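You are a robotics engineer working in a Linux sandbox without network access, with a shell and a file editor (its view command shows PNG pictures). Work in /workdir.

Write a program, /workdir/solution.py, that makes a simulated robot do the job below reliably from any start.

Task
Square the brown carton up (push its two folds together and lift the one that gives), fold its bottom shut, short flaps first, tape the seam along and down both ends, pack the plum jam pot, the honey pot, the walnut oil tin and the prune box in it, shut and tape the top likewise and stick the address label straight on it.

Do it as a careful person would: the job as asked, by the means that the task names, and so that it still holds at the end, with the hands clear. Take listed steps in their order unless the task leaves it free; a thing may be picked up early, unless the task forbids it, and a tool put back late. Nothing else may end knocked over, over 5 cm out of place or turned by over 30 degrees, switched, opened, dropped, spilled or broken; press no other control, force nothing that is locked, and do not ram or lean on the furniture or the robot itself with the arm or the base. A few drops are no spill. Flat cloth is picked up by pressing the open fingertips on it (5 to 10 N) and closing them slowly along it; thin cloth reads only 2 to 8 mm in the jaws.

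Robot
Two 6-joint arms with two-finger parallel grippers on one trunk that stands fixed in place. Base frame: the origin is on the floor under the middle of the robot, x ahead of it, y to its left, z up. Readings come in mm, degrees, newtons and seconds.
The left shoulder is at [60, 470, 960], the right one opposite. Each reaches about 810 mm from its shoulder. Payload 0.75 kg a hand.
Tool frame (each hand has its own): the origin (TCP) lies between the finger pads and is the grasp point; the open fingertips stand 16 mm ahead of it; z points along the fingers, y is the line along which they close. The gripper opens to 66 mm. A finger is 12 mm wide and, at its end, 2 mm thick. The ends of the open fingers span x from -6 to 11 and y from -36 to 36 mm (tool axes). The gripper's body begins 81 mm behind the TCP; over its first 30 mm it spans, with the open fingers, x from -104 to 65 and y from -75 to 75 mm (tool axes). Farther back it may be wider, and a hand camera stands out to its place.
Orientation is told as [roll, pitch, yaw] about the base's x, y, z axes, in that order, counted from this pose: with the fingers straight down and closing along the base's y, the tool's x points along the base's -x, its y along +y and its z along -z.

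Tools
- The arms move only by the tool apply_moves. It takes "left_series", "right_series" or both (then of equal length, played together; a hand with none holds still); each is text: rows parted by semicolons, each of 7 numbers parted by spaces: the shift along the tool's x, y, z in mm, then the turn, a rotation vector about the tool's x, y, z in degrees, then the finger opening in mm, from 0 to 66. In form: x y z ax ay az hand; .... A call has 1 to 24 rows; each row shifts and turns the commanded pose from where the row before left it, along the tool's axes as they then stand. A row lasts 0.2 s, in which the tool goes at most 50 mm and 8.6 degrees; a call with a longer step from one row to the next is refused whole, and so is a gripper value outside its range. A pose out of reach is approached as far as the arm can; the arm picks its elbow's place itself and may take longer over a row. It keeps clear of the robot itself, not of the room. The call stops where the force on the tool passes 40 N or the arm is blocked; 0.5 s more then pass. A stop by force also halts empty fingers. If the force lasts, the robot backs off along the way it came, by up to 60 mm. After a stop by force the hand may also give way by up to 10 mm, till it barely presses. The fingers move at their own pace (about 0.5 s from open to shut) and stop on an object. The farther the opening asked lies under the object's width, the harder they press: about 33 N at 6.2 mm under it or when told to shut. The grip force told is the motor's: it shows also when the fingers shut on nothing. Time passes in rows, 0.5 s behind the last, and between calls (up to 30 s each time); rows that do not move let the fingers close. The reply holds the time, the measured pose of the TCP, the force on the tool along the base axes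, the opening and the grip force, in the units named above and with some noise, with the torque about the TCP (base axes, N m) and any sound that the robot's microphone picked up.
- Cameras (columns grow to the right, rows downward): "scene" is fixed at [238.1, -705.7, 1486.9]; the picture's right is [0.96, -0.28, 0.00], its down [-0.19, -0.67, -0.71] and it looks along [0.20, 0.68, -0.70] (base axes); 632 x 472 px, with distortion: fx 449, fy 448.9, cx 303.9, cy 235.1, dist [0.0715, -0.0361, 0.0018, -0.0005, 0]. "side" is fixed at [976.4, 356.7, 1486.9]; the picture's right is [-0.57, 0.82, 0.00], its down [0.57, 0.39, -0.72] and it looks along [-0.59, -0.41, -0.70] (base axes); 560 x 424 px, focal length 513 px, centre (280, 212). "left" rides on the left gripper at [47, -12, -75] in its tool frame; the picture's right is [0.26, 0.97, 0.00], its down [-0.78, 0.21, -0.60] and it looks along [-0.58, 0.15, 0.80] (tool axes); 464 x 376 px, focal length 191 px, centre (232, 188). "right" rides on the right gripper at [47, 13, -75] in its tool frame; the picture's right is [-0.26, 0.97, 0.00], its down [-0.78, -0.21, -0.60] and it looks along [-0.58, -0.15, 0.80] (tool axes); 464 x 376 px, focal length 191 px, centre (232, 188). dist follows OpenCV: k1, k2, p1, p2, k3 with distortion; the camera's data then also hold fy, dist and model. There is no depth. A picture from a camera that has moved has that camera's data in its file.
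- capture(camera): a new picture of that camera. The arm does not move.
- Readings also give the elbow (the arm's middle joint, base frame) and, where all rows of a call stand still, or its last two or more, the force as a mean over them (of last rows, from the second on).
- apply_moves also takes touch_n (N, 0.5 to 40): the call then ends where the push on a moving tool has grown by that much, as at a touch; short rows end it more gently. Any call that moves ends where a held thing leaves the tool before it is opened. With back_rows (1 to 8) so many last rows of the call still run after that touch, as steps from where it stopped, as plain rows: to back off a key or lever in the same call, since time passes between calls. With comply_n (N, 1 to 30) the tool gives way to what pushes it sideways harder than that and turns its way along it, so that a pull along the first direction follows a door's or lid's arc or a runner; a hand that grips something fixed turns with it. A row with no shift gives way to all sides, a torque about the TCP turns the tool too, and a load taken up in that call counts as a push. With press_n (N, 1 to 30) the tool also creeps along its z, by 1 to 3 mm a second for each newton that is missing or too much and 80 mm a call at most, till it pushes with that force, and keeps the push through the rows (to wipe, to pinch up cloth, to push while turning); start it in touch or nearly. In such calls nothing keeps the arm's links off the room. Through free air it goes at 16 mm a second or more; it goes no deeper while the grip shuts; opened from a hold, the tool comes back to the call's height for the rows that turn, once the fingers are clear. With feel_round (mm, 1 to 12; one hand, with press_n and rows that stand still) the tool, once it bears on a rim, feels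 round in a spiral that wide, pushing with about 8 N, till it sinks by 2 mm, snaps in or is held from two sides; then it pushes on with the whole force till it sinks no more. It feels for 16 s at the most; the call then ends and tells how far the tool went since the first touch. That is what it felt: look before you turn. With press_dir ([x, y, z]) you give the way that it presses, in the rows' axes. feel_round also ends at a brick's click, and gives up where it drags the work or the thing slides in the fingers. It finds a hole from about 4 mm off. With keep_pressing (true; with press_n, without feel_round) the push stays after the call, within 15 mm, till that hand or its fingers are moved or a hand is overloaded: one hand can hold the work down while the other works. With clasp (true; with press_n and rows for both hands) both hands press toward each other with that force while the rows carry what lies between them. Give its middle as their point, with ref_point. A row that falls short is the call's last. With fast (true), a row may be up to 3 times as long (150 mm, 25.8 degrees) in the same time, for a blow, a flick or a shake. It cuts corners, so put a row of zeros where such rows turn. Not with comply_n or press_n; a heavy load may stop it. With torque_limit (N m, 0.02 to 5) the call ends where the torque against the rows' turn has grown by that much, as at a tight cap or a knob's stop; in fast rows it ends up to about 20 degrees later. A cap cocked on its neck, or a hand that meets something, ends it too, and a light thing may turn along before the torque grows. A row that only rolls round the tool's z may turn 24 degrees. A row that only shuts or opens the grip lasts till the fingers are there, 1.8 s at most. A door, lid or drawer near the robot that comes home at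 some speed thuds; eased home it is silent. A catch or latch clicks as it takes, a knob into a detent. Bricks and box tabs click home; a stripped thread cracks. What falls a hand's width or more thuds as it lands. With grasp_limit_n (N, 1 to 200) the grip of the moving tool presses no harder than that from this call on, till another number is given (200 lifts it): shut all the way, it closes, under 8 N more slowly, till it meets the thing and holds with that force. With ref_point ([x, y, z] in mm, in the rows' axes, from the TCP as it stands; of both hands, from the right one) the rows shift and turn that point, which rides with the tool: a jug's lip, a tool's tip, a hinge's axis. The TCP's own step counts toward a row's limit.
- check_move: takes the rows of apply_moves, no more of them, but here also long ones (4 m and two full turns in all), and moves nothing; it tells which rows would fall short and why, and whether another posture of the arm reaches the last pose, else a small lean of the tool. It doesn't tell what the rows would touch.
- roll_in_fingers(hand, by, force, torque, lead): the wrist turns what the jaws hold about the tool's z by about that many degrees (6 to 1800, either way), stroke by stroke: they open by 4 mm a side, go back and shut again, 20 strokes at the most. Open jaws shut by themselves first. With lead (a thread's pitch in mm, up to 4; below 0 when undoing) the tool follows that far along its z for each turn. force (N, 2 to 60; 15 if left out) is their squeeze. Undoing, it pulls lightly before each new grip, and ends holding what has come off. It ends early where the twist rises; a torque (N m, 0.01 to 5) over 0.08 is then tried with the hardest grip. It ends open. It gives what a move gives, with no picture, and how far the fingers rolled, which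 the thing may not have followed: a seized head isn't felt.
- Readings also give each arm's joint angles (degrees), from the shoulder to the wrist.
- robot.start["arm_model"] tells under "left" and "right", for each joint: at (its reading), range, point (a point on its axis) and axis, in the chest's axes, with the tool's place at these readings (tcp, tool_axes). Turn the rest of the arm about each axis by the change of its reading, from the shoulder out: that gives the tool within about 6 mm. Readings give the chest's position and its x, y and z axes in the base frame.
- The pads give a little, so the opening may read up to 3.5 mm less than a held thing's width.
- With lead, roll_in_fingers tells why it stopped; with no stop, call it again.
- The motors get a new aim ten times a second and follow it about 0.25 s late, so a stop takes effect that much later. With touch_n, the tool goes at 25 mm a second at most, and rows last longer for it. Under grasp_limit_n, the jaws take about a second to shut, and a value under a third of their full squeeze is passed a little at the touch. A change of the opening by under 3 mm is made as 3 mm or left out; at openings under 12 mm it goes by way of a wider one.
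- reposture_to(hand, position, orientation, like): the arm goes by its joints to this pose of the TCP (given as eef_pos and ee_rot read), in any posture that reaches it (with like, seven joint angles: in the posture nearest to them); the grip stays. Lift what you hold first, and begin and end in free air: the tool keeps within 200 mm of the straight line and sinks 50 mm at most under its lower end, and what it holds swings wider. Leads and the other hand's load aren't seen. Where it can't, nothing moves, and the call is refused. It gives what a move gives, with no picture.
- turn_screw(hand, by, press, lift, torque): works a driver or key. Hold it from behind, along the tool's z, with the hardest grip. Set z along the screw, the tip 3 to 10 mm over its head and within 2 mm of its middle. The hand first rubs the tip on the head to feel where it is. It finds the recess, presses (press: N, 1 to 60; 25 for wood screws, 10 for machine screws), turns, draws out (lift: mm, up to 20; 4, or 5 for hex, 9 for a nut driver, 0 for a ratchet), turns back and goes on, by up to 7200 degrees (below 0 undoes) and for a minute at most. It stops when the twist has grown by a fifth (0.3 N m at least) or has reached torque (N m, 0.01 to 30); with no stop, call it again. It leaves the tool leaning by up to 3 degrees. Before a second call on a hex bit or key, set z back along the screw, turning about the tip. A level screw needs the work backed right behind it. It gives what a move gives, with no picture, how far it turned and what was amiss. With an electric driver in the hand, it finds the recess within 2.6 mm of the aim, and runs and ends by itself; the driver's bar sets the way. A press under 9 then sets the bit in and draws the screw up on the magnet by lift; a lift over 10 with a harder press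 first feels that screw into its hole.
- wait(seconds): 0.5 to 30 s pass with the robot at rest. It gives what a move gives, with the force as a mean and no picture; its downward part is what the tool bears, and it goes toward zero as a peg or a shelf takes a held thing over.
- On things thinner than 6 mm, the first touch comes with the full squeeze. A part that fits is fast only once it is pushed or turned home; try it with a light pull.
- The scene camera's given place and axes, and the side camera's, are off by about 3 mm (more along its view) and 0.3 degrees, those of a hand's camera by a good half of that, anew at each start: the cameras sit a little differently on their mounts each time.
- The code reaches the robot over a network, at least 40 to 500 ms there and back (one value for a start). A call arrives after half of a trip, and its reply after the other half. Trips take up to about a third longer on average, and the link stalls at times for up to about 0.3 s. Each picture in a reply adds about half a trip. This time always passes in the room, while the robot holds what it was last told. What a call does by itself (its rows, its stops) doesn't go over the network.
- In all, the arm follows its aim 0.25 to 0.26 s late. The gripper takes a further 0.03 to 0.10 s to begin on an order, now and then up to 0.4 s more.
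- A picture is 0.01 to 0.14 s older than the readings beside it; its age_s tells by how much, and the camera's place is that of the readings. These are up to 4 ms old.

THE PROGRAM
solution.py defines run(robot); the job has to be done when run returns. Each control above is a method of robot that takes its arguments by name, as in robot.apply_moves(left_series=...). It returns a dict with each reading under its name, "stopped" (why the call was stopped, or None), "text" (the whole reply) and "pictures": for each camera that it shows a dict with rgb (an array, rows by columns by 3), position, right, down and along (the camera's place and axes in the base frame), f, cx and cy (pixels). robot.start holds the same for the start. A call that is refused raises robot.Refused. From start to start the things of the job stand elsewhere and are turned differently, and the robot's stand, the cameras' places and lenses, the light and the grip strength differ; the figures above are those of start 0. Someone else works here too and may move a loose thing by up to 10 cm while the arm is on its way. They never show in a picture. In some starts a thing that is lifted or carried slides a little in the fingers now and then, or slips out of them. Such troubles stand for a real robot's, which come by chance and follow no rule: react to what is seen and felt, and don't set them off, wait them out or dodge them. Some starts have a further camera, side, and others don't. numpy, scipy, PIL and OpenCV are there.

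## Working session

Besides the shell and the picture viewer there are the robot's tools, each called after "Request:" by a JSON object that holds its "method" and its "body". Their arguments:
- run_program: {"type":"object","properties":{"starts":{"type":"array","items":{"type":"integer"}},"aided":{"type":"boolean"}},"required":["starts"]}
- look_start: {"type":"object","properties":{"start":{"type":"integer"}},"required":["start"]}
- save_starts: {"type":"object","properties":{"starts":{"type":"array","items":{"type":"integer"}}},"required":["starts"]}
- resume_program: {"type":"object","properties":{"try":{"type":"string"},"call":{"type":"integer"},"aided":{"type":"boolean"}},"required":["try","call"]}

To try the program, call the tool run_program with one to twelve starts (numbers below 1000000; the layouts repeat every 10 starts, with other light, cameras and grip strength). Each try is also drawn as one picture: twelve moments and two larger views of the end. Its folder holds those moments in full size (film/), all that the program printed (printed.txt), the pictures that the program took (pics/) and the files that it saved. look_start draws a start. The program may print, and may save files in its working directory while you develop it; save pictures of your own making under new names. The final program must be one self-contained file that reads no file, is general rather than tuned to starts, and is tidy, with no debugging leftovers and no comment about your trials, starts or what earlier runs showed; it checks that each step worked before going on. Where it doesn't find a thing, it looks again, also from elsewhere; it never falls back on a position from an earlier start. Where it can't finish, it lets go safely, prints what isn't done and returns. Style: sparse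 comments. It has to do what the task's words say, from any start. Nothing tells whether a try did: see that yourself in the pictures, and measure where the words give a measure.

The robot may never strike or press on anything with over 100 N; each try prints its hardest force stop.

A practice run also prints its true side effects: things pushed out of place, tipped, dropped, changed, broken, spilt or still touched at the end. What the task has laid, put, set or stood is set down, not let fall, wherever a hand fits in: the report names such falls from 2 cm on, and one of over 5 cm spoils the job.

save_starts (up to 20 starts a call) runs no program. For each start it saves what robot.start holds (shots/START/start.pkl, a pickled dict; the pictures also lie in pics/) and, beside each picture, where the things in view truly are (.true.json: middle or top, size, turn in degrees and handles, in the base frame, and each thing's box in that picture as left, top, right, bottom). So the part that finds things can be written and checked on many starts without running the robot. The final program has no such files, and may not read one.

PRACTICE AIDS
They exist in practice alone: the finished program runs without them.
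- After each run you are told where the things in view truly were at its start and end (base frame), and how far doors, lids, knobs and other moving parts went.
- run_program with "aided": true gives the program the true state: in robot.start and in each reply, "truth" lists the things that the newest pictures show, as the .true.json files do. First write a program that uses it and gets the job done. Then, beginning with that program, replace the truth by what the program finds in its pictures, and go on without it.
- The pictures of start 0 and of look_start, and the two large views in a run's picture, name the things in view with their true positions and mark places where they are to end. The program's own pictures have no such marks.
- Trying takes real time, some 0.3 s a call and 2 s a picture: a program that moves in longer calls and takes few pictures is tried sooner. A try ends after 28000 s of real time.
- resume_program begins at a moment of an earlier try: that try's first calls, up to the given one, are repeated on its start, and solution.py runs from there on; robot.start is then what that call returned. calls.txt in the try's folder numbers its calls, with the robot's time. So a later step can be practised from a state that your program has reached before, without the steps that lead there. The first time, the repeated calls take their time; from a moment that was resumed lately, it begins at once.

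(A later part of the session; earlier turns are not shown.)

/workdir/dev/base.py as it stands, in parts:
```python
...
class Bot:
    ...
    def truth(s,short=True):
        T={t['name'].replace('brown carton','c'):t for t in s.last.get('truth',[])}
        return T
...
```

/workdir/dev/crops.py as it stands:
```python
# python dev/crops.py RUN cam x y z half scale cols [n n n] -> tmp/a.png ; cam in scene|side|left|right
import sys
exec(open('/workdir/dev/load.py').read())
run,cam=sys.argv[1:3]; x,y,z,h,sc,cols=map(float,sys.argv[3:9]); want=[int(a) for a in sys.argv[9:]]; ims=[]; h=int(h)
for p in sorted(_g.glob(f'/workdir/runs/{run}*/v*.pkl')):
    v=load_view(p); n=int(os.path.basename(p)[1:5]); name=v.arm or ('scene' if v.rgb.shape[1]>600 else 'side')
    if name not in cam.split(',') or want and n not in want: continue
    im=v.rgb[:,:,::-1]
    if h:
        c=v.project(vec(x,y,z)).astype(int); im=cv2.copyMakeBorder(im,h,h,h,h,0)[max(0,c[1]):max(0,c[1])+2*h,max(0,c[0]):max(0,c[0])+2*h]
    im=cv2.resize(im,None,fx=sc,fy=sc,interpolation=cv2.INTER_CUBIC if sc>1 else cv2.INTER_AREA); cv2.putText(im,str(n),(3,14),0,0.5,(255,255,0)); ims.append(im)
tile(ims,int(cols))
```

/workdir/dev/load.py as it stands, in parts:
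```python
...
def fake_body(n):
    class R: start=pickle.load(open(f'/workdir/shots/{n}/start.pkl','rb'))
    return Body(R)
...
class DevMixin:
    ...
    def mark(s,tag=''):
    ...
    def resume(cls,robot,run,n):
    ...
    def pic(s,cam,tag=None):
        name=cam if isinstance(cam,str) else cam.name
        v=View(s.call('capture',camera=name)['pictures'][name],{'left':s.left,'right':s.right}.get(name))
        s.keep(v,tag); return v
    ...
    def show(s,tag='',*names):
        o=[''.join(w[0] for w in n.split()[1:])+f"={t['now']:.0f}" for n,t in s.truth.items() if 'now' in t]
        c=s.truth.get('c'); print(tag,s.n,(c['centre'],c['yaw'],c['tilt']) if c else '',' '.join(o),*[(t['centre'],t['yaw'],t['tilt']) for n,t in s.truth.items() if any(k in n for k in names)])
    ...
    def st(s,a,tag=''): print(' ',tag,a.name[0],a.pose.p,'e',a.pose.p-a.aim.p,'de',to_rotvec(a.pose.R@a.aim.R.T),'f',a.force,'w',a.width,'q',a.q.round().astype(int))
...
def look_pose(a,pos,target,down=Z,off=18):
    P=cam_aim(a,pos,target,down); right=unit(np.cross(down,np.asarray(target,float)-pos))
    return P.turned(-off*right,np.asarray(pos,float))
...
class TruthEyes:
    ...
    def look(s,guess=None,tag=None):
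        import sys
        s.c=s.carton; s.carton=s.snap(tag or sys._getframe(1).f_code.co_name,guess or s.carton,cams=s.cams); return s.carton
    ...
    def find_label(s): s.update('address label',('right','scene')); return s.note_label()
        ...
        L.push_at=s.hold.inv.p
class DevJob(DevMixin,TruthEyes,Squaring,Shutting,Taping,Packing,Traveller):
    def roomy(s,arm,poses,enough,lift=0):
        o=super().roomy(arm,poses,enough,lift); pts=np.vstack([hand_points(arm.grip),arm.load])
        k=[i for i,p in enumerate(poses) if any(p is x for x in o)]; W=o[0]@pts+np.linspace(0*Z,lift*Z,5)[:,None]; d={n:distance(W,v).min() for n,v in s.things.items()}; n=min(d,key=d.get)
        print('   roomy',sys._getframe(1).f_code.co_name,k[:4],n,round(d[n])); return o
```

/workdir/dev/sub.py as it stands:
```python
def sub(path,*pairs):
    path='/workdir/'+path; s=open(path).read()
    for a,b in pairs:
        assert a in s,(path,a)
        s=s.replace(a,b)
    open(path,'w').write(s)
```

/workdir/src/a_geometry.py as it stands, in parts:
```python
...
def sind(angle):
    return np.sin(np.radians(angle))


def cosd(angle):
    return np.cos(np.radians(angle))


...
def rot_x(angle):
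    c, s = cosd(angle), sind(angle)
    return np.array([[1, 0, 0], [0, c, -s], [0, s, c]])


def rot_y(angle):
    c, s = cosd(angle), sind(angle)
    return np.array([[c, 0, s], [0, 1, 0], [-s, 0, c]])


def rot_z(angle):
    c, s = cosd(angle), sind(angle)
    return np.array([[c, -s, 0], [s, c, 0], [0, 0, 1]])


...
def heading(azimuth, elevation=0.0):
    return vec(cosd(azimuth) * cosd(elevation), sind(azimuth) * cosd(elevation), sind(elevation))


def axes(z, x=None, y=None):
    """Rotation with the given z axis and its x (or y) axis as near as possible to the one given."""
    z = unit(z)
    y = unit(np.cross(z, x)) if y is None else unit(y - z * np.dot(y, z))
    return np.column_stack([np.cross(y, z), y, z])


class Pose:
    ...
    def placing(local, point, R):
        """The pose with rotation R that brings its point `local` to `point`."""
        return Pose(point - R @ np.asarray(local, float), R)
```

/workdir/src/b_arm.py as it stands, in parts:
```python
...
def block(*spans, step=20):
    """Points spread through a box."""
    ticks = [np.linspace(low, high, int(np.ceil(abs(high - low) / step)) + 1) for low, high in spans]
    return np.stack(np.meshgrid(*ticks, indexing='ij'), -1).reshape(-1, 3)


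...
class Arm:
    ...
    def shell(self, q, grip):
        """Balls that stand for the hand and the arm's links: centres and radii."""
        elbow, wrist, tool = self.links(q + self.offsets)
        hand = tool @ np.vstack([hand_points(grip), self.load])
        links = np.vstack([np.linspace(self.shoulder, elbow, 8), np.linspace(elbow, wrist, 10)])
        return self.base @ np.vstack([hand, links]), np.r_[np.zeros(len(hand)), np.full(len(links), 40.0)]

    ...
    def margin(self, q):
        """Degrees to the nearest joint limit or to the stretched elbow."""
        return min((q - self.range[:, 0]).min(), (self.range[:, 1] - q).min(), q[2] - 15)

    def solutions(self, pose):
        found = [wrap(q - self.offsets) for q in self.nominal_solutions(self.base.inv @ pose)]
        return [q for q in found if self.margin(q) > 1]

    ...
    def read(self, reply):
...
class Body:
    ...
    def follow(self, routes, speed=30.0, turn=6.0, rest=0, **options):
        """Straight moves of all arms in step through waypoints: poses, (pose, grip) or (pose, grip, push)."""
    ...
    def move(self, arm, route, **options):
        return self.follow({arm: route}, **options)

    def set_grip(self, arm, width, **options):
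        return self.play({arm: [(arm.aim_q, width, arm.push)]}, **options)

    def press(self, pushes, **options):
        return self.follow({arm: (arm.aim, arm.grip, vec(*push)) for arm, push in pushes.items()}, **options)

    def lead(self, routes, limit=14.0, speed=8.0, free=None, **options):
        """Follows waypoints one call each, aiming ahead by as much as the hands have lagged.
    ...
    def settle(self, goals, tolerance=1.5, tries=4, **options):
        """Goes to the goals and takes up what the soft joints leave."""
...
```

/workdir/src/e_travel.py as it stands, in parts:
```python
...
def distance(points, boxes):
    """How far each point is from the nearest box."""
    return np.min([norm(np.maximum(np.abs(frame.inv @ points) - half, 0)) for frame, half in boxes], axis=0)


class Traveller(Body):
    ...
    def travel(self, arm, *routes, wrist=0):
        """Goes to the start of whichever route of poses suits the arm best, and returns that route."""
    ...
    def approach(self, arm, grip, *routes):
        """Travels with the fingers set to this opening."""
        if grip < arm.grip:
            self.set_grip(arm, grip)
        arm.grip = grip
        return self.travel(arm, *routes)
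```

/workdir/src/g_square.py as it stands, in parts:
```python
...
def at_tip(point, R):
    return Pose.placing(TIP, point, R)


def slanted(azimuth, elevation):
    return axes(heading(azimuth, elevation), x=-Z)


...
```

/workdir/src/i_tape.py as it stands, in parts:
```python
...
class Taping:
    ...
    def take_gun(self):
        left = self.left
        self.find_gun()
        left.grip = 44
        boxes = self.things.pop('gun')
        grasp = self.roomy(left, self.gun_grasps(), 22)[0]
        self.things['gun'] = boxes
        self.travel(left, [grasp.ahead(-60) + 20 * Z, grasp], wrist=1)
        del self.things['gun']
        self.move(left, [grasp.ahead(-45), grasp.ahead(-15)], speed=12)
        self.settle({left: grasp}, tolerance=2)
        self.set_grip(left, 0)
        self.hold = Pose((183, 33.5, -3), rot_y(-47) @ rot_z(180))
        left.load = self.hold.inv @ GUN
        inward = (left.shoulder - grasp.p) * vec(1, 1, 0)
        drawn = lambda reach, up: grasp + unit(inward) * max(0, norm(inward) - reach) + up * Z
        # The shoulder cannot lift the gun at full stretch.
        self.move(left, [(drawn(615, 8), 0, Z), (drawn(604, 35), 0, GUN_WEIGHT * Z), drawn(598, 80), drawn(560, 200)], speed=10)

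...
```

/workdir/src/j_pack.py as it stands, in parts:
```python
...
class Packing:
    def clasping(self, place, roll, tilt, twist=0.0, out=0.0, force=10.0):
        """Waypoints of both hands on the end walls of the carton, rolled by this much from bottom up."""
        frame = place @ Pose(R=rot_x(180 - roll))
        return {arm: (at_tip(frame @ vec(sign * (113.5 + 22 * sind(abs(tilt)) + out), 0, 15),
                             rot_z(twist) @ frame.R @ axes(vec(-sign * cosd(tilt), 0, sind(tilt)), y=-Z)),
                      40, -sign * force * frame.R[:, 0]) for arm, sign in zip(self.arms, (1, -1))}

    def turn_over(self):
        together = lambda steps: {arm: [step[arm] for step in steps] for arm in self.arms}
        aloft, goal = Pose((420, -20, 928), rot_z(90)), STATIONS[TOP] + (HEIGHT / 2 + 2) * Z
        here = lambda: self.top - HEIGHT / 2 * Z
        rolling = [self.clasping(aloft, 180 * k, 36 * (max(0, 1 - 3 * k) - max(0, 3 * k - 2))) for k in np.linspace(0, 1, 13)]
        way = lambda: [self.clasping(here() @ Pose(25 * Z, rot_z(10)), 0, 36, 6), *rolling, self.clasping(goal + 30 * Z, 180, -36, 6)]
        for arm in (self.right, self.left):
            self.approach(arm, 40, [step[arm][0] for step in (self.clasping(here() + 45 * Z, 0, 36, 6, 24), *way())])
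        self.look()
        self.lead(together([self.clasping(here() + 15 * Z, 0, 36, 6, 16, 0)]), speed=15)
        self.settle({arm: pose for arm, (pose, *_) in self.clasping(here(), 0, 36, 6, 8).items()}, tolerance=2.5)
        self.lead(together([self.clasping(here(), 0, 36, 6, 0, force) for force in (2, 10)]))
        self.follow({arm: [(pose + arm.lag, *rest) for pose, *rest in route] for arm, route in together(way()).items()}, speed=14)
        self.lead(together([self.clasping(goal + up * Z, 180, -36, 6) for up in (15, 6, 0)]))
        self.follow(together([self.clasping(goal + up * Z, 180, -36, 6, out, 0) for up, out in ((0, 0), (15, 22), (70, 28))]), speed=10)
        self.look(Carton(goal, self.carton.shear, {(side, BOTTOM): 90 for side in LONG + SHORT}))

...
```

View /workdir/tmp/a.png

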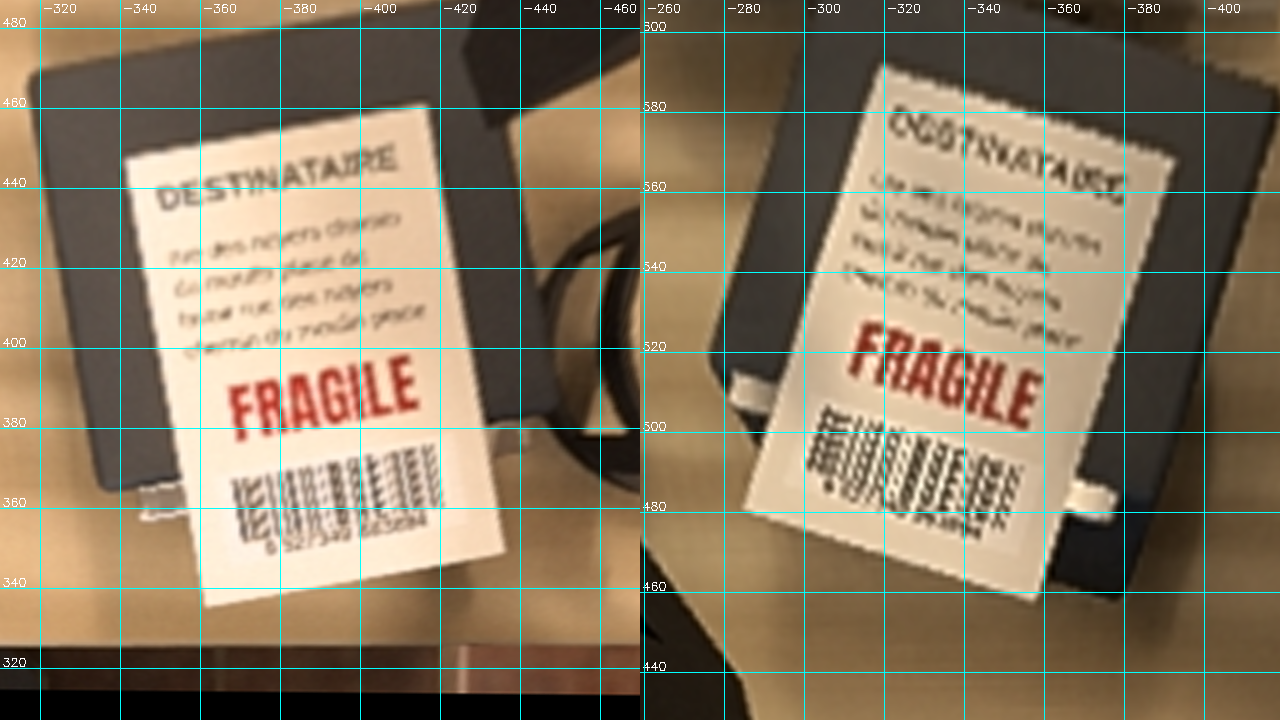

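```bash
cd /workdir; cat > tmp/t.py <<'E'
exec(open('/workdir/dev/load.py').read())
b=fake_body(3); L,R=b.arms; print(R.range.tolist())
labs=[]
for n in range(10):
    T={}
    for f in _g.glob(f'/workdir/shots/{n}/pics/*.true.json')+_g.glob(f'/workdir/shots/1{n}/pics/*.true.json'):
        for t in json.load(open(f))['things']: T[t['name']]=t
    t=T['address label']; labs.append(Pose(t['centre'],rot_z(t['yaw']+90)))
print([(l.p[:2].tolist(),round(l.yaw)) for l in labs])
print({n:(t['centre'],t['size']) for n,t in T.items() if t.get('centre',[0,0])[1]<-420 and t['centre'][0]<700 and t['centre'][1]>-700})
for rel in (0,-20,20,-45,45,-90):
  for roll in (1,-1):
    row=[]
    for l in labs:
        best='   --   '
        for el in range(0,-60,-5):
            P=l@Pose.placing(TIP,vec(-42,-np.sign(rel)*25*(abs(rel)>30),0),axes(heading(rel,el),y=roll*Z))
            ok=[]
            for q in R.solutions(P):
                c,r=R.shell(q,20); d=(distance(c,FURNITURE[:2])-r).min()
                if d>12 and R.margin(q)>4 and abs(q[4])>12: ok.append(q)
            if ok: q=ok[0]; best=f'{el:3d}/{q[4]:4.0f}'; break
        row.append(best)
    print(f'{rel:4d} {roll:2d}',*row)
E
python tmp/t.py
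```

```text
[[-175.0, 175.0], [-104.0, 70.0], [2.0, 178.0], [-175.0, 175.0], [-105.0, 126.0], [-175.0, 175.0]]
[([397.0, -390.0], 10), ([410.0, -340.0], 0), ([410.0, -340.0], 0), ([410.0, -340.0], 0), ([410.0, -340.0], 0), ([432.0, -349.0], 6), ([413.0, -366.0], 17), ([496.0, -357.0], 3), ([518.0, -339.0], -17), ([530.0, -350.0], -10)]
{}
   0  1 -25/ -82 -25/  67 -25/  67 -25/  67 -25/  67 -25/  68 -25/ -76 -10/  86 -10/  75 -10/  76
   0 -1 -30/  68 -25/  66 -25/  66 -25/  66 -25/  66 -25/  67 -25/ -76 -10/  85 -10/  75 -10/  75
 -20  1 -30/  61 -25/  63 -25/  63 -25/  63 -25/  63 -25/  63 -25/  69 -10/  78 -10/  79 -10/  76
 -20 -1 -25/  69 -25/  63 -25/  63 -25/  63 -25/  63 -25/  62 -25/  69 -10/  78 -10/  79 -10/  76
  20  1 -25/  74 -25/ -74 -25/ -74 -25/ -74 -25/ -74 -20/  81 -20/  77 -10/  87 -10/  79 -10/  80
  20 -1 -30/  64 -25/ -74 -25/ -74 -25/ -74 -25/ -74 -20/  81 -30/  59 -10/  87 -10/  79 -10/  80
 -45  1 -30/  61 -30/  69 -30/  69 -30/  69 -30/  69 -15/  78 -30/  59 -10/  81 -10/  95 -10/  88
 -45 -1 -25/  66 -20/  78 -20/  78 -20/  78 -20/  78 -15/  78 -25/  65 -10/  81 -10/  95 -10/  89
  45  1 -10/  80 -20/  73 -20/  73 -20/  73 -20/  73 -10/  81 -10/  80 -10/  78 -10/  82 -10/  78
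  45 -1 -30/  59 -30/  58 -30/  58 -30/  58 -30/  58 -10/  82 -10/  80 -10/  78 -10/  83 -10/  78
 -90  1 -10/  98 -10/ 111 -10/ 111 -10/ 111 -10/ 111 -10/ 107 -10/  96 -10/ 110 -35/ 116 -30/ 112
 -90 -1 -10/  98 -10/ 112 -10/ 112 -10/ 112 -10/ 112 -10/ 107 -10/  97 -10/ 111 -40/ 111 -30/ 113
```

```bash
cd /workdir; cat > solution.py <<'E'
exec(open('/workdir/dev/load.py').read())
def run(robot):
    b=DevJob.resume(robot,'075_start3',577); L,R=b.arms; b.look(); T=b.top
    def peer(a,pos,tg):
        b.travel(a,*[look_pose(a,pos,tg,down=d,off=18) for d in (-Z,Z,X,-X,Y,-Y)]); b.pic(a,'peer')
    L.grip=R.grip=66
    peer(R,T@vec(-250,-40,60),T@vec(-110,0,-25))
    peer(L,T@vec(230,110,90),T@vec(110,0,-25))
    lab=b.find_label()
    g=lambda x,up=0,el=-28: lab@Pose.placing(TIP,vec(x,0,up),axes(heading(0,el),y=Z))
    peer(L,vec(380,-130,990),lab@vec(-50,0,0))
    b.approach(R,24,[g(-95,25),g(-42)])
    b.pic(R)
    b.lead({R:[g(-80,3),g(-66,0)]}); b.settle({R:g(-62,0)},tolerance=1.5); b.pic(R); b.pic('scene')
    b.settle({R:g(-43,0)},tolerance=1.5); b.pic(R); b.show('in','label')
    b.set_grip(R,0); b.st(R); b.pic('scene'); b.pic(R); b.show('shut','label'); b.mark('gripped')
    for x,up in ((-45,10),(-48,25),(-50,50),(-55,90)):
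        b.move(R,g(x,up),speed=5,rest=1); b.pic('scene'); b.pic(L); b.show('up','label'); b.st(R)
    b.pic(R); b.mark('lifted')
E
python dev/dry.py 3 -a
```

```text
step               calls  q2 L,R  margin   |q4|   gap  furniture
peer                 7    42  135   15   40   35   40    5   77   63 <<
run                 12    42  139   17   14   35   12    5   77    0 <<
mark                 1    42  157   17   21   35   62   93   77   33 <<
run                  4    42  158   17   19   35   48   69   77   40 <<
mark                 1    42  159   17   19   35   48   69   77   62 <<
dry ok 25 calls
```

```bash
cd /workdir; python dev/sub.py 2>/dev/null; cat > solution.py <<'E'
exec(open('/workdir/dev/load.py').read())
def run(robot):
    b=DevJob.resume(robot,'075_start3',577); L,R=b.arms; b.look(); T=b.top
    def peer(a,pos,tg):
        ps=[look_pose(a,pos,tg,down=d,off=18) for d in (-Z,Z,X,-X,Y,-Y)]
        b.travel(a,*[p for p in ps if any(q[2]>52 for q in a.solutions(p))]); b.pic(a,'peer')
    L.grip=R.grip=66
    peer(R,T@vec(-250,-40,60),T@vec(-110,0,-25))
    peer(L,T@vec(230,110,90),T@vec(110,0,-25))
    lab=b.find_label()
    g=lambda x,up=0,el=-30: lab@Pose.placing(TIP,vec(x,0,up),axes(heading(0,el),y=Z))
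    b.approach(R,24,[g(-74,50),g(-68),g(-42)])
    peer(L,vec(350,-40,1000),lab@vec(-50,0,0))
    b.pic(R)
    b.lead({R:[g(-72,20),g(-68,0)]}); b.settle({R:g(-64,0)},tolerance=1.5); b.pic(R); b.pic('scene')
    b.settle({R:g(-43,0)},tolerance=1.5); b.pic(R); b.show('in','label')
    b.set_grip(R,0); b.st(R); b.pic('scene'); b.pic(R); b.show('shut','label'); b.mark('gripped')
    for x,up in ((-45,10),(-48,25),(-50,50),(-55,90)):
        b.move(R,g(x,up),speed=5,rest=1); b.pic('scene'); b.pic(L); b.show('up','label'); b.st(R)
    b.pic(R); b.mark('lifted')
E
STEP=run python dev/dry.py 3 -a
```

```text
step               calls  q2 L,R  margin   |q4|   gap  furniture
peer                 4    55  135   15   40   70   40  317   77   63 
run                  3    96  123   28   16   74   40  324   77   22 
peer                 2    84  162   30   16   38   51  167   77   22 
run                  5    85  157   30   17   43   56  169   77   16 
mark                 1    85  157   30   21   43   57  169   77   40 
run                  4    85  158   30   19   43   43  162   77   40 
mark                 1    85  158   30   20   43   43  166   77   66 
dry ok 20 calls   line 12   96  139   28   40   74   40  324   77   63 [474.9 165.1 862.9] [ 300.6 -135.6  853.9]
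   line 12   96  123   28   56   74   45  420   77   77 [474.9 165.1 862.9] [ 349.3 -241.3  966.9]
   line 12   96  162   28   16   74   51  481   77   22 [474.9 165.1 862.9] [ 336. -340.  865.]
   line 15   85  162   30   17   43   56  169   77   16 [ 352.9 -118.4  934.9] [ 338. -340.  835.]
   line 15   85  160   30   18   43   59  173   77   20 [ 352.9 -118.4  934.9] [ 342. -340.  815.]
   line 15   85  160   30   18   43   59  172   77   24 [ 352.9 -118.4  934.9] [ 346. -340.  815.]
   line 16   85  157   30   21   43   57  169   77   40 [ 352.9 -118.4  934.9] [ 367. -340.  815.]
   line 17   85  157   30   21   43   57  169   77   40 [ 352.9 -118.4  934.9] [ 367. -340.  815.]
   line 19   85  158   30   20   43   56  167   77   43 [ 352.9 -118.4  934.9] [ 365. -340.  825.]
   line 19   85  159   30   20   43   53  164   77   40 [ 352.9 -118.4  934.9] [ 362. -340.  840.]
   line 19   85  159   30   19   43   49  162   77   42 [ 352.9 -118.4  934.9] [ 360. -340.  865.]
   line 19   85  158   30   20   43   43  166   77   66 [ 352.9 -118.4  934.9] [ 355. -340.  905.]
```

Request:
{"method": "resume_program", "body": {"try": "075_start3", "call": 577, "aided": true}}

```text
start 3: the program ran to its end; ended at 858 s after 41 calls; force stops 1, the hardest at 56 N; side effects: pk label is still touched; pk carton back top is still touched; picture: runs/077_start3/film.png
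truly, at the start (base frame, mm): brown carton middle [473.0, 35.0, 742.0], turned -90.0 degrees; plum jam pot middle [407.0, 255.0, 771.0], turned -152.0 degrees; brown carton inside top [428.0, 35.0, 818.0], turned -90.0 degrees; honey pot middle [384.0, 364.0, 771.0], turned 133.0 degrees; walnut oil tin middle [505.0, 248.0, 770.0], turned 145.0 degrees; prune box middle [498.0, 345.0, 760.0], turned 54.0 degrees; address label middle [410.0, -340.0, 815.0], turned -90.0 degrees; brown carton back bottom flap middle [384.0, -115.0, 751.0], turned to 0.0 degrees (shut 90.0, open 0.0); brown carton left bottom flap middle [388.0, 70.0, 748.0], turned to 0.0 degrees (shut 90.0, open 0.0); brown carton right bottom flap middle [388.0, -150.0, 744.0], turned to -0.0 degrees (shut 90.0, open 0.0); brown carton front bottom flap middle [384.0, 35.0, 742.0], turned to 0.0 degrees (shut 90.0, open 0.0); brown carton left wall middle [473.0, 70.0, 748.0], turned to 2.0 degrees (shut 90.0, open 0.0); brown carton back wall middle [473.0, -115.0, 751.0], turned to 178.0 degrees (shut 90.0, open 0.0); brown carton right wall middle [473.0, -150.0, 744.0], turned to 2.0 degrees (shut 90.0, open 0.0); brown carton left top flap middle [558.0, 70.0, 748.0], turned to 0.0 degrees (shut 90.0, open 0.0); red tape gun middle [677.0, 211.0, 769.0], turned -90.0 degrees
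truly, at the end (base frame, mm): brown carton middle [352.0, 129.0, 806.0], turned -83.0 degrees; plum jam pot middle [374.0, -42.0, 771.0], turned -118.0 degrees; brown carton inside top [289.0, 119.0, 745.0], turned -83.0 degrees; honey pot middle [389.0, 366.0, 771.0], turned 134.0 degrees; walnut oil tin middle [524.0, 246.0, 770.0], turned 166.0 degrees; prune box middle [492.0, 332.0, 760.0], turned 55.0 degrees; address label middle [384.0, -339.0, 873.0], turned -90.0 degrees; brown carton right top flap middle [273.0, 4.0, 874.0], turned to -1.1 degrees (shut 90.0, open 0.0); label feeder middle [436.0, -340.0, 777.0], turned -90.0 degrees; brown carton right wall middle [292.0, 5.0, 791.0], turned to 87.5 degrees (shut 90.0, open 0.0); brown carton front top flap middle [331.0, 129.0, 892.0], turned to 0.3 degrees (shut 90.0, open 0.0); wide iron stand middle [405.0, -525.0, 770.0], turned -90.0 degrees; brown carton right bottom flap middle [297.0, 42.0, 744.0], turned to 89.6 degrees (shut 90.0, open 0.0); brown carton back top flap middle [185.0, 103.0, 856.0], turned to 1.2 degrees (shut 90.0, open 0.0); brown carton front bottom flap middle [327.0, 124.0, 747.0], turned to 89.6 degrees (shut 90.0, open 0.0); brown carton back wall middle [205.0, 103.0, 770.0], turned to 92.5 degrees (shut 90.0, open 0.0)
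truly, parts that move: brown carton back bottom flap turns from 90 (shut) to 0 (open) degrees: 0 at the start, 0 to 90.3 on the way, 87.5 at the end; brown carton left bottom flap turns from 90 (shut) to 0 (open) degrees: 0 at the start, 0 to 89.7 on the way, 89.7 at the end; brown carton right bottom flap turns from 90 (shut) to 0 (open) degrees: -0 at the start, -0 to 90 on the way, 89.6 at the end; brown carton front bottom flap turns from 90 (shut) to 0 (open) degrees: 0 at the start, 0 to 90.3 on the way, 89.6 at the end; brown carton left wall turns from 90 (shut) to 0 (open) degrees: 2 at the start, 2 to 87.5 on the way, 87.5 at the end; brown carton back wall turns from 90 (shut) to 0 (open) degrees: 178 at the start, 92.4 to 178 on the way, 92.5 at the end; brown carton right wall turns from 90 (shut) to 0 (open) degrees: 2 at the start, 2 to 87.6 on the way, 87.5 at the end; brown carton left top flap turns from 90 (shut) to 0 (open) degrees: 0 at the start, -0.8 to 0 on the way, -0.8 at the end
run 578 p[278.5 115.6 787.9] az97.4 up[-0.23, 0.0, 0.97] sh88 fb=90 bb=90 lt=90 lb=90 rb=90
in 600 ([352.0, 129.0, 806.0], -83.0, 103) rtf=-1 rw=88 ftf=0 rbf=90 btf=1 fbf=90 ([410.0, -340.0, 815.0], -90.0, 0) ([436.0, -340.0, 777.0], -90.0, 0)
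   r [ 353.5 -343.2  824.3] e [-1.3  1.5 -1.4] de [ 0.   0.  -0.2] f [-9.1 -3.   9.8] w 3.7 q [  47   19  157 -131   57  -91]
shut 603 ([352.0, 129.0, 806.0], -83.0, 104) rtf=-1 rw=88 ftf=0 rbf=90 btf=1 fbf=90 ([411.0, -340.0, 819.0], -90.0, 0) ([436.0, -340.0, 777.0], -90.0, 0)
MARK gripped 604
up 607 ([352.0, 129.0, 806.0], -83.0, 104) rtf=-1 rw=88 ftf=0 rbf=90 btf=1 fbf=90 bw=92 ([405.0, -340.0, 832.0], -90.0, 29) ([436.0, -340.0, 777.0], -90.0, 0)
   r [ 352.8 -343.3  833.5] e [ 1.7 -0.8  0.5] de [ 0.  -0.4 -0.6] f [ 7.   2.1 -6.2] w 0.0 q [  48   17  157 -129   56  -93]
up 610 ([352.0, 129.0, 806.0], -83.0, 104) rtf=-1 rw=88 ftf=0 rbf=90 btf=1 fbf=90 bw=92 ([401.0, -341.0, 830.0], -90.0, 14) ([436.0, -340.0, 777.0], -90.0, 0)
   r [ 345.7 -343.4  844.6] e [-2.5 -0.9 -3.4] de [-0.3  0.4 -0.5] f [  4.   2. -11.] w 0.0 q [  49   12  158 -125   53  -97]
up 613 ([352.0, 129.0, 806.0], -83.0, 104) rtf=-1 rw=88 ftf=0 rbf=90 btf=1 fbf=90 bw=92 ([395.0, -340.0, 842.0], -90.0, 29) ([436.0, -340.0, 777.0], -90.0, 0)
   r [ 342.9 -343.4  868.9] e [-3.2 -0.9 -4.1] de [-0.3  0.6 -0.6] f [ 2.4  4.9 -8.7] w 0.0 q [  50    3  159 -119   49 -106]
up 616 ([352.0, 129.0, 806.0], -83.0, 104) rtf=-1 rw=88 ftf=0 rbf=90 btf=1 fbf=90 bw=92 ([384.0, -339.0, 873.0], -90.0, 44) ([436.0, -340.0, 777.0], -90.0, 0)
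   r [ 339.4 -342.2  910.4] e [-1.7  0.3 -2.6] de [ 0.   0.6 -0.5] f [ 0.2  2.6 -6.5] w 0.0 q [  51  -10  158 -105   44 -125]
MARK lifted 618
```

```bash
cd /workdir; python dev/crops.py 077 scene 380 -340 840 70 2.5 4; cp tmp/a.png tmp/b.png; python dev/crops.py 077 left,right 0 0 0 0 0.75 4 595 598 602 606 609 612 615 617;  ls runs/077*/v*; python - <<'E'
import cv2,numpy as np
a=cv2.imread('/workdir/tmp/a.png');b=cv2.imread('/workdir/tmp/b.png');w=max(a.shape[1],b.shape[1])
cv2.imwrite('/workdir/tmp/a.png',np.vstack([cv2.copyMakeBorder(i,0,0,0,w-i.shape[1],0) for i in (b,a)]))
E
```

```text
runs/077_start3/v0578.pkl
runs/077_start3/v0580_peer.pkl
runs/077_start3/v0583_peer.pkl
runs/077_start3/v0584.pkl
runs/077_start3/v0592_peer.pkl
runs/077_start3/v0593.pkl
runs/077_start3/v0597.pkl
runs/077_start3/v0598.pkl
runs/077_start3/v0600.pkl
runs/077_start3/v0602.pkl
runs/077_start3/v0603.pkl
runs/077_start3/v0606.pkl
runs/077_start3/v0607.pkl
runs/077_start3/v0609.pkl
runs/077_start3/v0610.pkl
runs/077_start3/v0612.pkl
runs/077_start3/v0613.pkl
runs/077_start3/v0615.pkl
runs/077_start3/v0616.pkl
runs/077_start3/v0617.pkl
```

View /workdir/tmp/a.png

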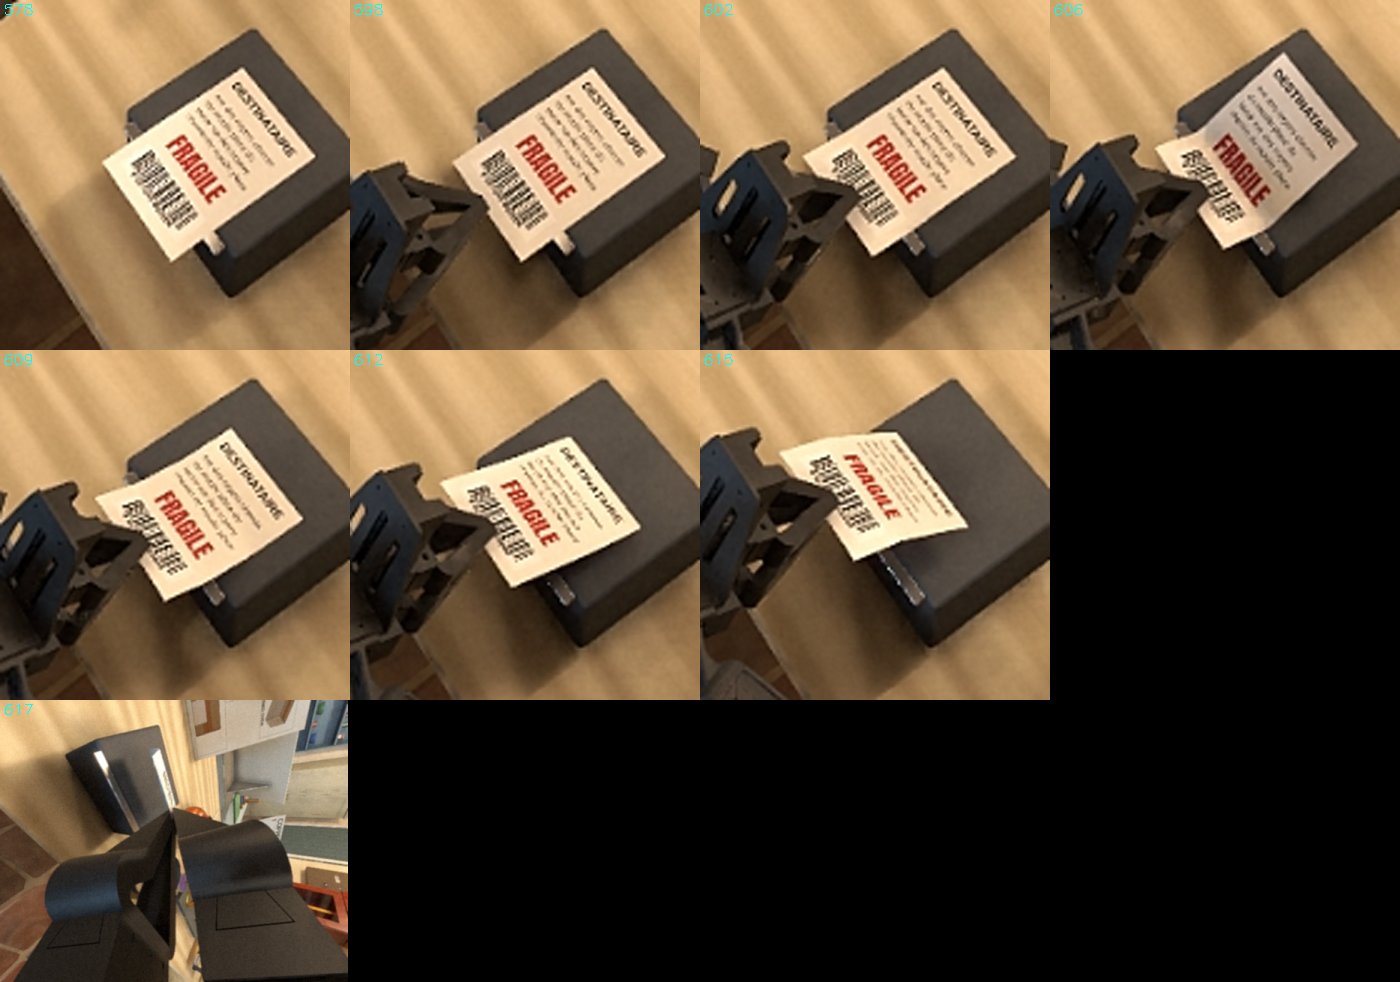

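```bash
cd /workdir
cat > src/k_label.py <<'E'
class Labelling:
    def pinching(self, label, along, up, slope):
        """Pose of the right hand at the near end of a label, fingers over and under it."""
        return label @ at_tip(vec(along, 0, up), axes(heading(0, -slope), y=Z))

    def take_label(self):
        right = self.right
        at = lambda along, up: self.pinching(self.label, along, up, 30)
        self.find_label()
        self.approach(right, 24, [at(-74, 50), at(-68, 0), at(-43, 0), at(-55, 110)])
        self.lead({right: [at(-72, 20), at(-68, 0)]})
        self.settle({right: at(-64, 0)})
        self.settle({right: at(-43, 0)}, tolerance=2)
        self.set_grip(right, 0)
        self.move(right, [at(-45, 10), at(-48, 25), at(-50, 50), at(-50, 110)], speed=8)
E
python - <<'E'
exec(open('/workdir/dev/sub.py').read())
sub('/workdir/src/j_pack.py',
('''        frame = place @ Pose(R=rot_x(180 - roll))
        return {arm: (at_tip(frame @ vec(sign * (113.5 + 22 * sind(abs(tilt)) + out), 0, 15),
''','''        frame = place @ Pose(R=rot_x(180 - roll))
        height = 5 - 22 * np.sign(tilt) * (1 - cosd(tilt))  # the hand pivots on the finger that touches
        return {arm: (at_tip(frame @ vec(sign * (113.5 + 22 * sind(abs(tilt)) + out), 0, height),
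'''),
('''        self.lead(together([self.clasping(goal + up * Z, 180, -36, 6) for up in (15, 6, 0)]))
        self.follow(together([self.clasping(goal + up * Z, 180, -36, 6, out, 0) for up, out in ((0, 0), (15, 22), (70, 28))]), speed=10)
''','''        self.lead(together([self.clasping(goal + up * Z, 180, -36, 6) for up in (18, 12)]), free=None)
        lowered = together([self.clasping(goal - 4 * Z, 180, -36, 6, out, force) for out, force in ((0, 10), (0, 0), (16, 0))])
        self.follow({arm: [(pose + arm.lag, *rest) for pose, *rest in route] for arm, route in lowered.items()}, speed=5)
        self.follow(together([self.clasping(goal + up * Z, 180, -36, 6, out, 0) for up, out in ((15, 26), (70, 30))]), speed=10)
'''))
sub('/workdir/dev/load.py',('Taping,Packing,Traveller','Taping,Packing,Labelling,Traveller'))
sub('/workdir/src/i_tape.py',('rot_y(-47)','rot_y(-42)'))
E
cat > solution.py <<'E'
exec(open('/workdir/dev/load.py').read())
def run(robot):
    b=DevJob.resume(robot,'075_start3',275); L,R=b.arms; b.look(); T=b.top
    def peer(a,pos,tg):
        ps=[look_pose(a,pos,tg,down=d,off=18) for d in (-Z,Z,X,-X,Y,-Y)]
        b.travel(a,*[p for p in ps if any(q[2]>52 for q in a.solutions(p))]); b.pic(a,'peer')
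    L.grip=R.grip=66
    peer(R,T@vec(-250,-40,60),T@vec(-110,0,-25))
    peer(L,T@vec(230,110,90),T@vec(110,0,-25))
    b.take_label()
    goal=T@Pose((0,-30,1))
    at=lambda along,up,slope: b.pinching(goal,along,up,slope)
    R.load=block((-38,38),(-40,0),(16,110))
    b.travel(R,[at(-40,110,10),at(-40,60,10),at(-43,3,26)],wrist=int(np.sign(R.aim_q[4])))
    dab=lambda along,up,across=0: goal@at_tip(vec(along,across,up),slanted(-110,-45))
    R.load=np.zeros((0,3))
    b.approach(L,30,[dab(60,110,90),dab(35,0)])
    def see(t): b.pic('scene'); b.pic(L); b.show(t,'address'); print('    ',goal.inv@vec(*b.truth['address label']['centre']),goal.inv@(R.pose@TIP))
    see('high'); b.mark('high')
    for s in ((-40,70,10),(-40,50,10),(-41,35,12),(-42,20,18),(-43,8,24),(-43,5,25)):
        b.lead({R:at(*s)},rest=1); see(str(s))
    b.mark('laid')
    b.lead({L:[dab(45,50,20),dab(35,20),(dab(35,2),30,-3*Z)]}); b.press({L:-7*Z},rest=1); see('pressed')
    b.move(R,(R.aim+5*Z,14),rest=2); see('opened')
    b.move(R,[at(-62,12,25),at(-80,25,25)],speed=5,rest=1); see('out'); b.mark('out')
    b.move(R,at(-130,80,25)); 
    b.lead({L:[(dab(a,1),30,-6*Z) for a in (45,25,0,-25,-48)]},free=Z); see('stroked')
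    b.move(L,[(L.aim+30*Z,30,0*Z),dab(0,120,40)]); see('done'); b.look()
E
python dev/dry.py 3 -a
```

```text
step               calls  q2 L,R  margin   |q4|   gap  furniture
peer                 3    55  127   16   46   69   32  317   77   77 Traceback (most recent call last):
  File "<stdin>", line 2, in <module>
  File "<string>", line 2, in sub
FileNotFoundError: [Errno 2] No such file or directory: '/workdir//workdir/src/j_pack.py'
Traceback (most recent call last):
  File "/workdir/dev/dry.py", line 40, in <module>
    runpy.run_path(os.environ.get('SOL','/workdir/solution.py'))['run'](F)
    ~~~~~~~~~~~~~~~~~~~~~~~~~~~~~~~~~~~~~~~~~~~~~~~~~~~~~~~~~~~~~~~~~~~^^^
  File "/workdir/solution.py", line 10, in run
    b.take_label()
    ^^^^^^^^^^^^
AttributeError: 'DevJob' object has no attribute 'take_label'. Did you mean: 'note_label'?
```

```bash
cd /workdir; cat dev/sub.py; python - <<'E'
exec(open('/workdir/dev/sub.py').read())
sub('src/j_pack.py',
('''        frame = place @ Pose(R=rot_x(180 - roll))
        return {arm: (at_tip(frame @ vec(sign * (113.5 + 22 * sind(abs(tilt)) + out), 0, 15),
''','''        frame = place @ Pose(R=rot_x(180 - roll))
        height = 5 - 22 * np.sign(tilt) * (1 - cosd(tilt))  # the hand pivots on the finger that touches
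        return {arm: (at_tip(frame @ vec(sign * (113.5 + 22 * sind(abs(tilt)) + out), 0, height),
'''),
('''        self.lead(together([self.clasping(goal + up * Z, 180, -36, 6) for up in (15, 6, 0)]))
        self.follow(together([self.clasping(goal + up * Z, 180, -36, 6, out, 0) for up, out in ((0, 0), (15, 22), (70, 28))]), speed=10)
''','''        self.lead(together([self.clasping(goal + up * Z, 180, -36, 6) for up in (18, 12)]))
        lowered = together([self.clasping(goal - 4 * Z, 180, -36, 6, out, force) for out, force in ((0, 10), (0, 0), (16, 0))])
        self.follow({arm: [(pose + arm.lag, *rest) for pose, *rest in route] for arm, route in lowered.items()}, speed=5)
        self.follow(together([self.clasping(goal + up * Z, 180, -36, 6, out, 0) for up, out in ((15, 26), (70, 30))]), speed=10)
'''))
sub('dev/load.py',('Taping,Packing,Traveller','Taping,Packing,Labelling,Traveller'))
sub('src/i_tape.py',('rot_y(-47)','rot_y(-42)'))
E
python dev/dry.py 3 -a
```

```text
def sub(path,*pairs):
    path='/workdir/'+path; s=open(path).read()
    for a,b in pairs:
        assert a in s,(path,a)
        s=s.replace(a,b)
    open(path,'w').write(s)
step               calls  q2 L,R  margin   |q4|   gap  furniture
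peer                 3    55  127   16   46   69   32  317   77   77 
take_label          10   104  120   42   16   77   32  325   77   16 
run                  6   102  118   42   28   39   30  118   77   77 
mark                 1   108  118   70   28   39   30  118   77   77 
run                  6   108  117   70   20   39   23  125   77   77 
mark                 1   108  117   70   32   39   23  154   77   77 
run                  6    97  117   50   32   25   23   53   77   77 
mark                 1    99  125   50   37   25   24   87   77   77 
run                  7    96  131   48   33   21   20   57   77   77 
dry ok 41 calls
```

Request:
{"method": "resume_program", "body": {"try": "075_start3", "call": 275, "aided": true}}

```text
start 3: the program ran to its end; ended at 455 s after 71 calls; force stops 0; side effects: none; picture: runs/078_start3/film.png
truly, at the start (base frame, mm): brown carton middle [473.0, 35.0, 742.0], turned -90.0 degrees; plum jam pot middle [407.0, 255.0, 771.0], turned -152.0 degrees; brown carton inside top [428.0, 35.0, 818.0], turned -90.0 degrees; honey pot middle [384.0, 364.0, 771.0], turned 133.0 degrees; walnut oil tin middle [505.0, 248.0, 770.0], turned 145.0 degrees; prune box middle [498.0, 345.0, 760.0], turned 54.0 degrees; address label middle [410.0, -340.0, 815.0], turned -90.0 degrees; brown carton back bottom flap middle [384.0, -115.0, 751.0], turned to 0.0 degrees (shut 90.0, open 0.0); brown carton left bottom flap middle [388.0, 70.0, 748.0], turned to 0.0 degrees (shut 90.0, open 0.0); brown carton right bottom flap middle [388.0, -150.0, 744.0], turned to -0.0 degrees (shut 90.0, open 0.0); brown carton front bottom flap middle [384.0, 35.0, 742.0], turned to 0.0 degrees (shut 90.0, open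 0.0); brown carton left wall middle [473.0, 70.0, 748.0], turned to 2.0 degrees (shut 90.0, open 0.0); brown carton back wall middle [473.0, -115.0, 751.0], turned to 178.0 degrees (shut 90.0, open 0.0); brown carton right wall middle [473.0, -150.0, 744.0], turned to 2.0 degrees (shut 90.0, open 0.0); brown carton left top flap middle [558.0, 70.0, 748.0], turned to 0.0 degrees (shut 90.0, open 0.0); red tape gun middle [677.0, 211.0, 769.0], turned -90.0 degrees
truly, at the end (base frame, mm): brown carton middle [293.0, 59.0, 866.0], turned -137.0 degrees; plum jam pot middle [407.0, 255.0, 771.0], turned -152.0 degrees; brown carton inside top [345.0, 2.0, 911.0], turned -137.0 degrees; honey pot middle [384.0, 364.0, 771.0], turned 133.0 degrees; walnut oil tin middle [505.0, 248.0, 770.0], turned 145.0 degrees; prune box middle [498.0, 345.0, 760.0], turned 54.0 degrees; address label middle [364.0, -24.0, 919.0], turned -49.0 degrees; brown carton right bottom flap middle [290.0, -51.0, 913.0], turned to 90.0 degrees (shut 90.0, open 0.0); brown carton back bottom flap middle [366.0, -30.0, 917.0], turned to 90.3 degrees (shut 90.0, open 0.0); brown carton left bottom flap middle [395.0, 51.0, 913.0], turned to 90.0 degrees (shut 90.0, open 0.0); brown carton front bottom flap middle [319.0, 31.0, 917.0], turned to 90.2 degrees (shut 90.0, open 0.0); brown carton right wall middle [261.0, -76.0, 866.0], turned to 87.4 degrees (shut 90.0, open 0.0); brown carton back wall middle [392.0, -58.0, 866.0], turned to 92.6 degrees (shut 90.0, open 0.0); brown carton left wall middle [425.0, 76.0, 866.0], turned to 87.4 degrees (shut 90.0, open 0.0); brown carton right top flap middle [261.0, -76.0, 782.0], turned to 0.5 degrees (shut 90.0, open 0.0); brown carton back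 top flap middle [392.0, -58.0, 778.0], turned to 0.1 degrees (shut 90.0, open 0.0)
truly, parts that move: brown carton back bottom flap turns from 90 (shut) to 0 (open) degrees: 0 at the start, 0 to 90.3 on the way, 90.3 at the end; brown carton left bottom flap turns from 90 (shut) to 0 (open) degrees: 0 at the start, 0 to 90 on the way, 90 at the end; brown carton right bottom flap turns from 90 (shut) to 0 (open) degrees: -0 at the start, -0 to 90 on the way, 90 at the end; brown carton front bottom flap turns from 90 (shut) to 0 (open) degrees: 0 at the start, 0 to 90.3 on the way, 90.2 at the end; brown carton left wall turns from 90 (shut) to 0 (open) degrees: 2 at the start, 2 to 87.4 on the way, 87.4 at the end; brown carton back wall turns from 90 (shut) to 0 (open) degrees: 178 at the start, 92.6 to 178 on the way, 92.6 at the end; brown carton right wall turns from 90 (shut) to 0 (open) degrees: 2 at the start, 2 to 87.4 on the way, 87.4 at the end; brown carton left top flap turns from 90 (shut) to 0 (open) degrees: 0 at the start, -0.8 to 0 on the way, -0.8 at the end
run 276 p[377.2  40.4 866.4] az46.2 up[-0.0, 0.0, -1.0] sh87 fb=90 bb=90 lb=90 rb=90
high 301 ([324.0, 96.0, 866.0], -134.0, 90) rbf=90 bbf=90 fbf=90 lbf=90 rw=87 bw=93 lw=87 rtf=0 btf=2 ([399.0, 17.0, 1018.0], -45.0, 25)
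     [ -1.8  -2.  100.1] [-39.5  -0.2 117.8]
MARK high 302
(-40, 70, 10) 305 ([324.0, 96.0, 866.0], -134.0, 90) rbf=90 bbf=90 fbf=90 lbf=90 rw=87 bw=93 lw=87 rtf=0 btf=2 ([397.0, 16.0, 977.0], -45.0, 26)
     [-3.9 -1.2 59.1] [-41.5  -0.   76.8]
(-40, 50, 10) 308 ([324.0, 96.0, 866.0], -134.0, 90) rbf=90 bbf=90 fbf=90 rw=87 bw=93 lbf=90 lw=87 rtf=0 btf=2 ([398.0, 18.0, 952.0], -45.0, 26)
     [-1.8 -0.6 34.1] [-39.2   1.2  52.6]
(-41, 35, 12) 311 ([324.0, 96.0, 866.0], -134.0, 90) rbf=90 bbf=90 fbf=90 rw=87 bw=93 lbf=90 rtf=0 lw=87 btf=2 ([398.0, 17.0, 938.0], -45.0, 22)
     [-2.5 -1.3 20.1] [-41.3   1.   35.4]
(-42, 20, 18) 314 ([324.0, 96.0, 866.0], -134.0, 90) rbf=90 bbf=90 fbf=90 rw=87 bw=93 lbf=90 rtf=0 btf=2 lw=87 ([401.0, 18.0, 932.0], -45.0, 15)
     [ 0.3 -2.7 14.1] [-41.4  -0.3  22.6]
(-43, 8, 24) 317 ([324.0, 95.0, 866.0], -134.0, 90) rbf=90 bbf=90 rw=87 fbf=90 bw=93 lbf=90 rtf=0 btf=1 lw=87 ([400.0, 18.0, 926.0], -45.0, 2)
     [-0.4 -2.   8.1] [-42.4  -0.5   9.1]
(-43, 5, 25) 320 ([324.0, 95.0, 866.0], -134.0, 90) rbf=90 bbf=90 rw=87 fbf=90 bw=93 lbf=90 rtf=0 btf=1 lw=87 ([401.0, 18.0, 927.0], -45.0, 0)
     [ 0.3 -2.7  9.1] [-41.6  -0.4  10. ]
MARK laid 321
pressed 327 ([325.0, 95.0, 866.0], -134.0, 90) rbf=90 lbf=90 bbf=90 fbf=90 rw=87 bw=93 lw=87 rtf=0 btf=2 ([402.0, 18.0, 927.0], -45.0, 0)
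     [ 1.  -3.5  9.1] [-40.6  -1.9   9.8]
opened 330 ([325.0, 95.0, 866.0], -134.0, 90) rbf=90 lbf=90 bbf=90 fbf=90 rw=87 bw=93 lw=87 rtf=0 btf=2 ([401.0, 17.0, 924.0], -45.0, 0)
     [-0.4 -3.4  6.1] [-41.5  -0.3  11. ]
out 333 ([325.0, 95.0, 866.0], -134.0, 90) lbf=90 bbf=90 rbf=90 fbf=90 rw=87 bw=93 lw=87 btf=2 rtf=0 ([401.0, 17.0, 919.0], -45.0, 0)
     [-0.4 -3.4  1.1] [-81.   -0.9  32.1]
MARK out 334
stroked 342 ([294.0, 57.0, 866.0], -135.0, 90) bbf=90 fbf=90 lbf=90 rbf=90 bw=93 rw=87 btf=1 rtf=0 ([367.0, -23.0, 919.0], -47.0, 0)
     [-52.8  -6.6   1.1] [-131.4   -0.    85.7]
done 345 ([293.0, 59.0, 866.0], -137.0, 90) rbf=90 bbf=90 lbf=90 fbf=90 rw=87 bw=93 lw=87 rtf=0 btf=0 ([364.0, -24.0, 919.0], -49.0, 0)
     [-55.6  -5.1   1.1] [-131.9   -0.2   85.7]
run 346 p[342.5   0.2 866.3] az42.8 up[-0.0, -0.0, -1.0] sh87 fb=90 bb=90 lb=90 rb=90
```

```bash
cd /workdir; python dev/crops.py 078 left,right 0 0 0 0 1 3 278 281 301 320 333 345; ls runs/078*/v* | tr '\n' ' ' | sed 's#runs/078_start3/##g'
```

```text
v0276.pkl v0279_peer.pkl v0281_peer.pkl v0282.pkl v0300.pkl v0301.pkl v0304.pkl v0305.pkl v0307.pkl v0308.pkl v0310.pkl v0311.pkl v0313.pkl v0314.pkl v0316.pkl v0317.pkl v0319.pkl v0320.pkl v0326.pkl v0327.pkl v0329.pkl v0330.pkl v0332.pkl v0333.pkl v0341.pkl v0342.pkl v0344.pkl v0345.pkl v0346.pkl 
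```

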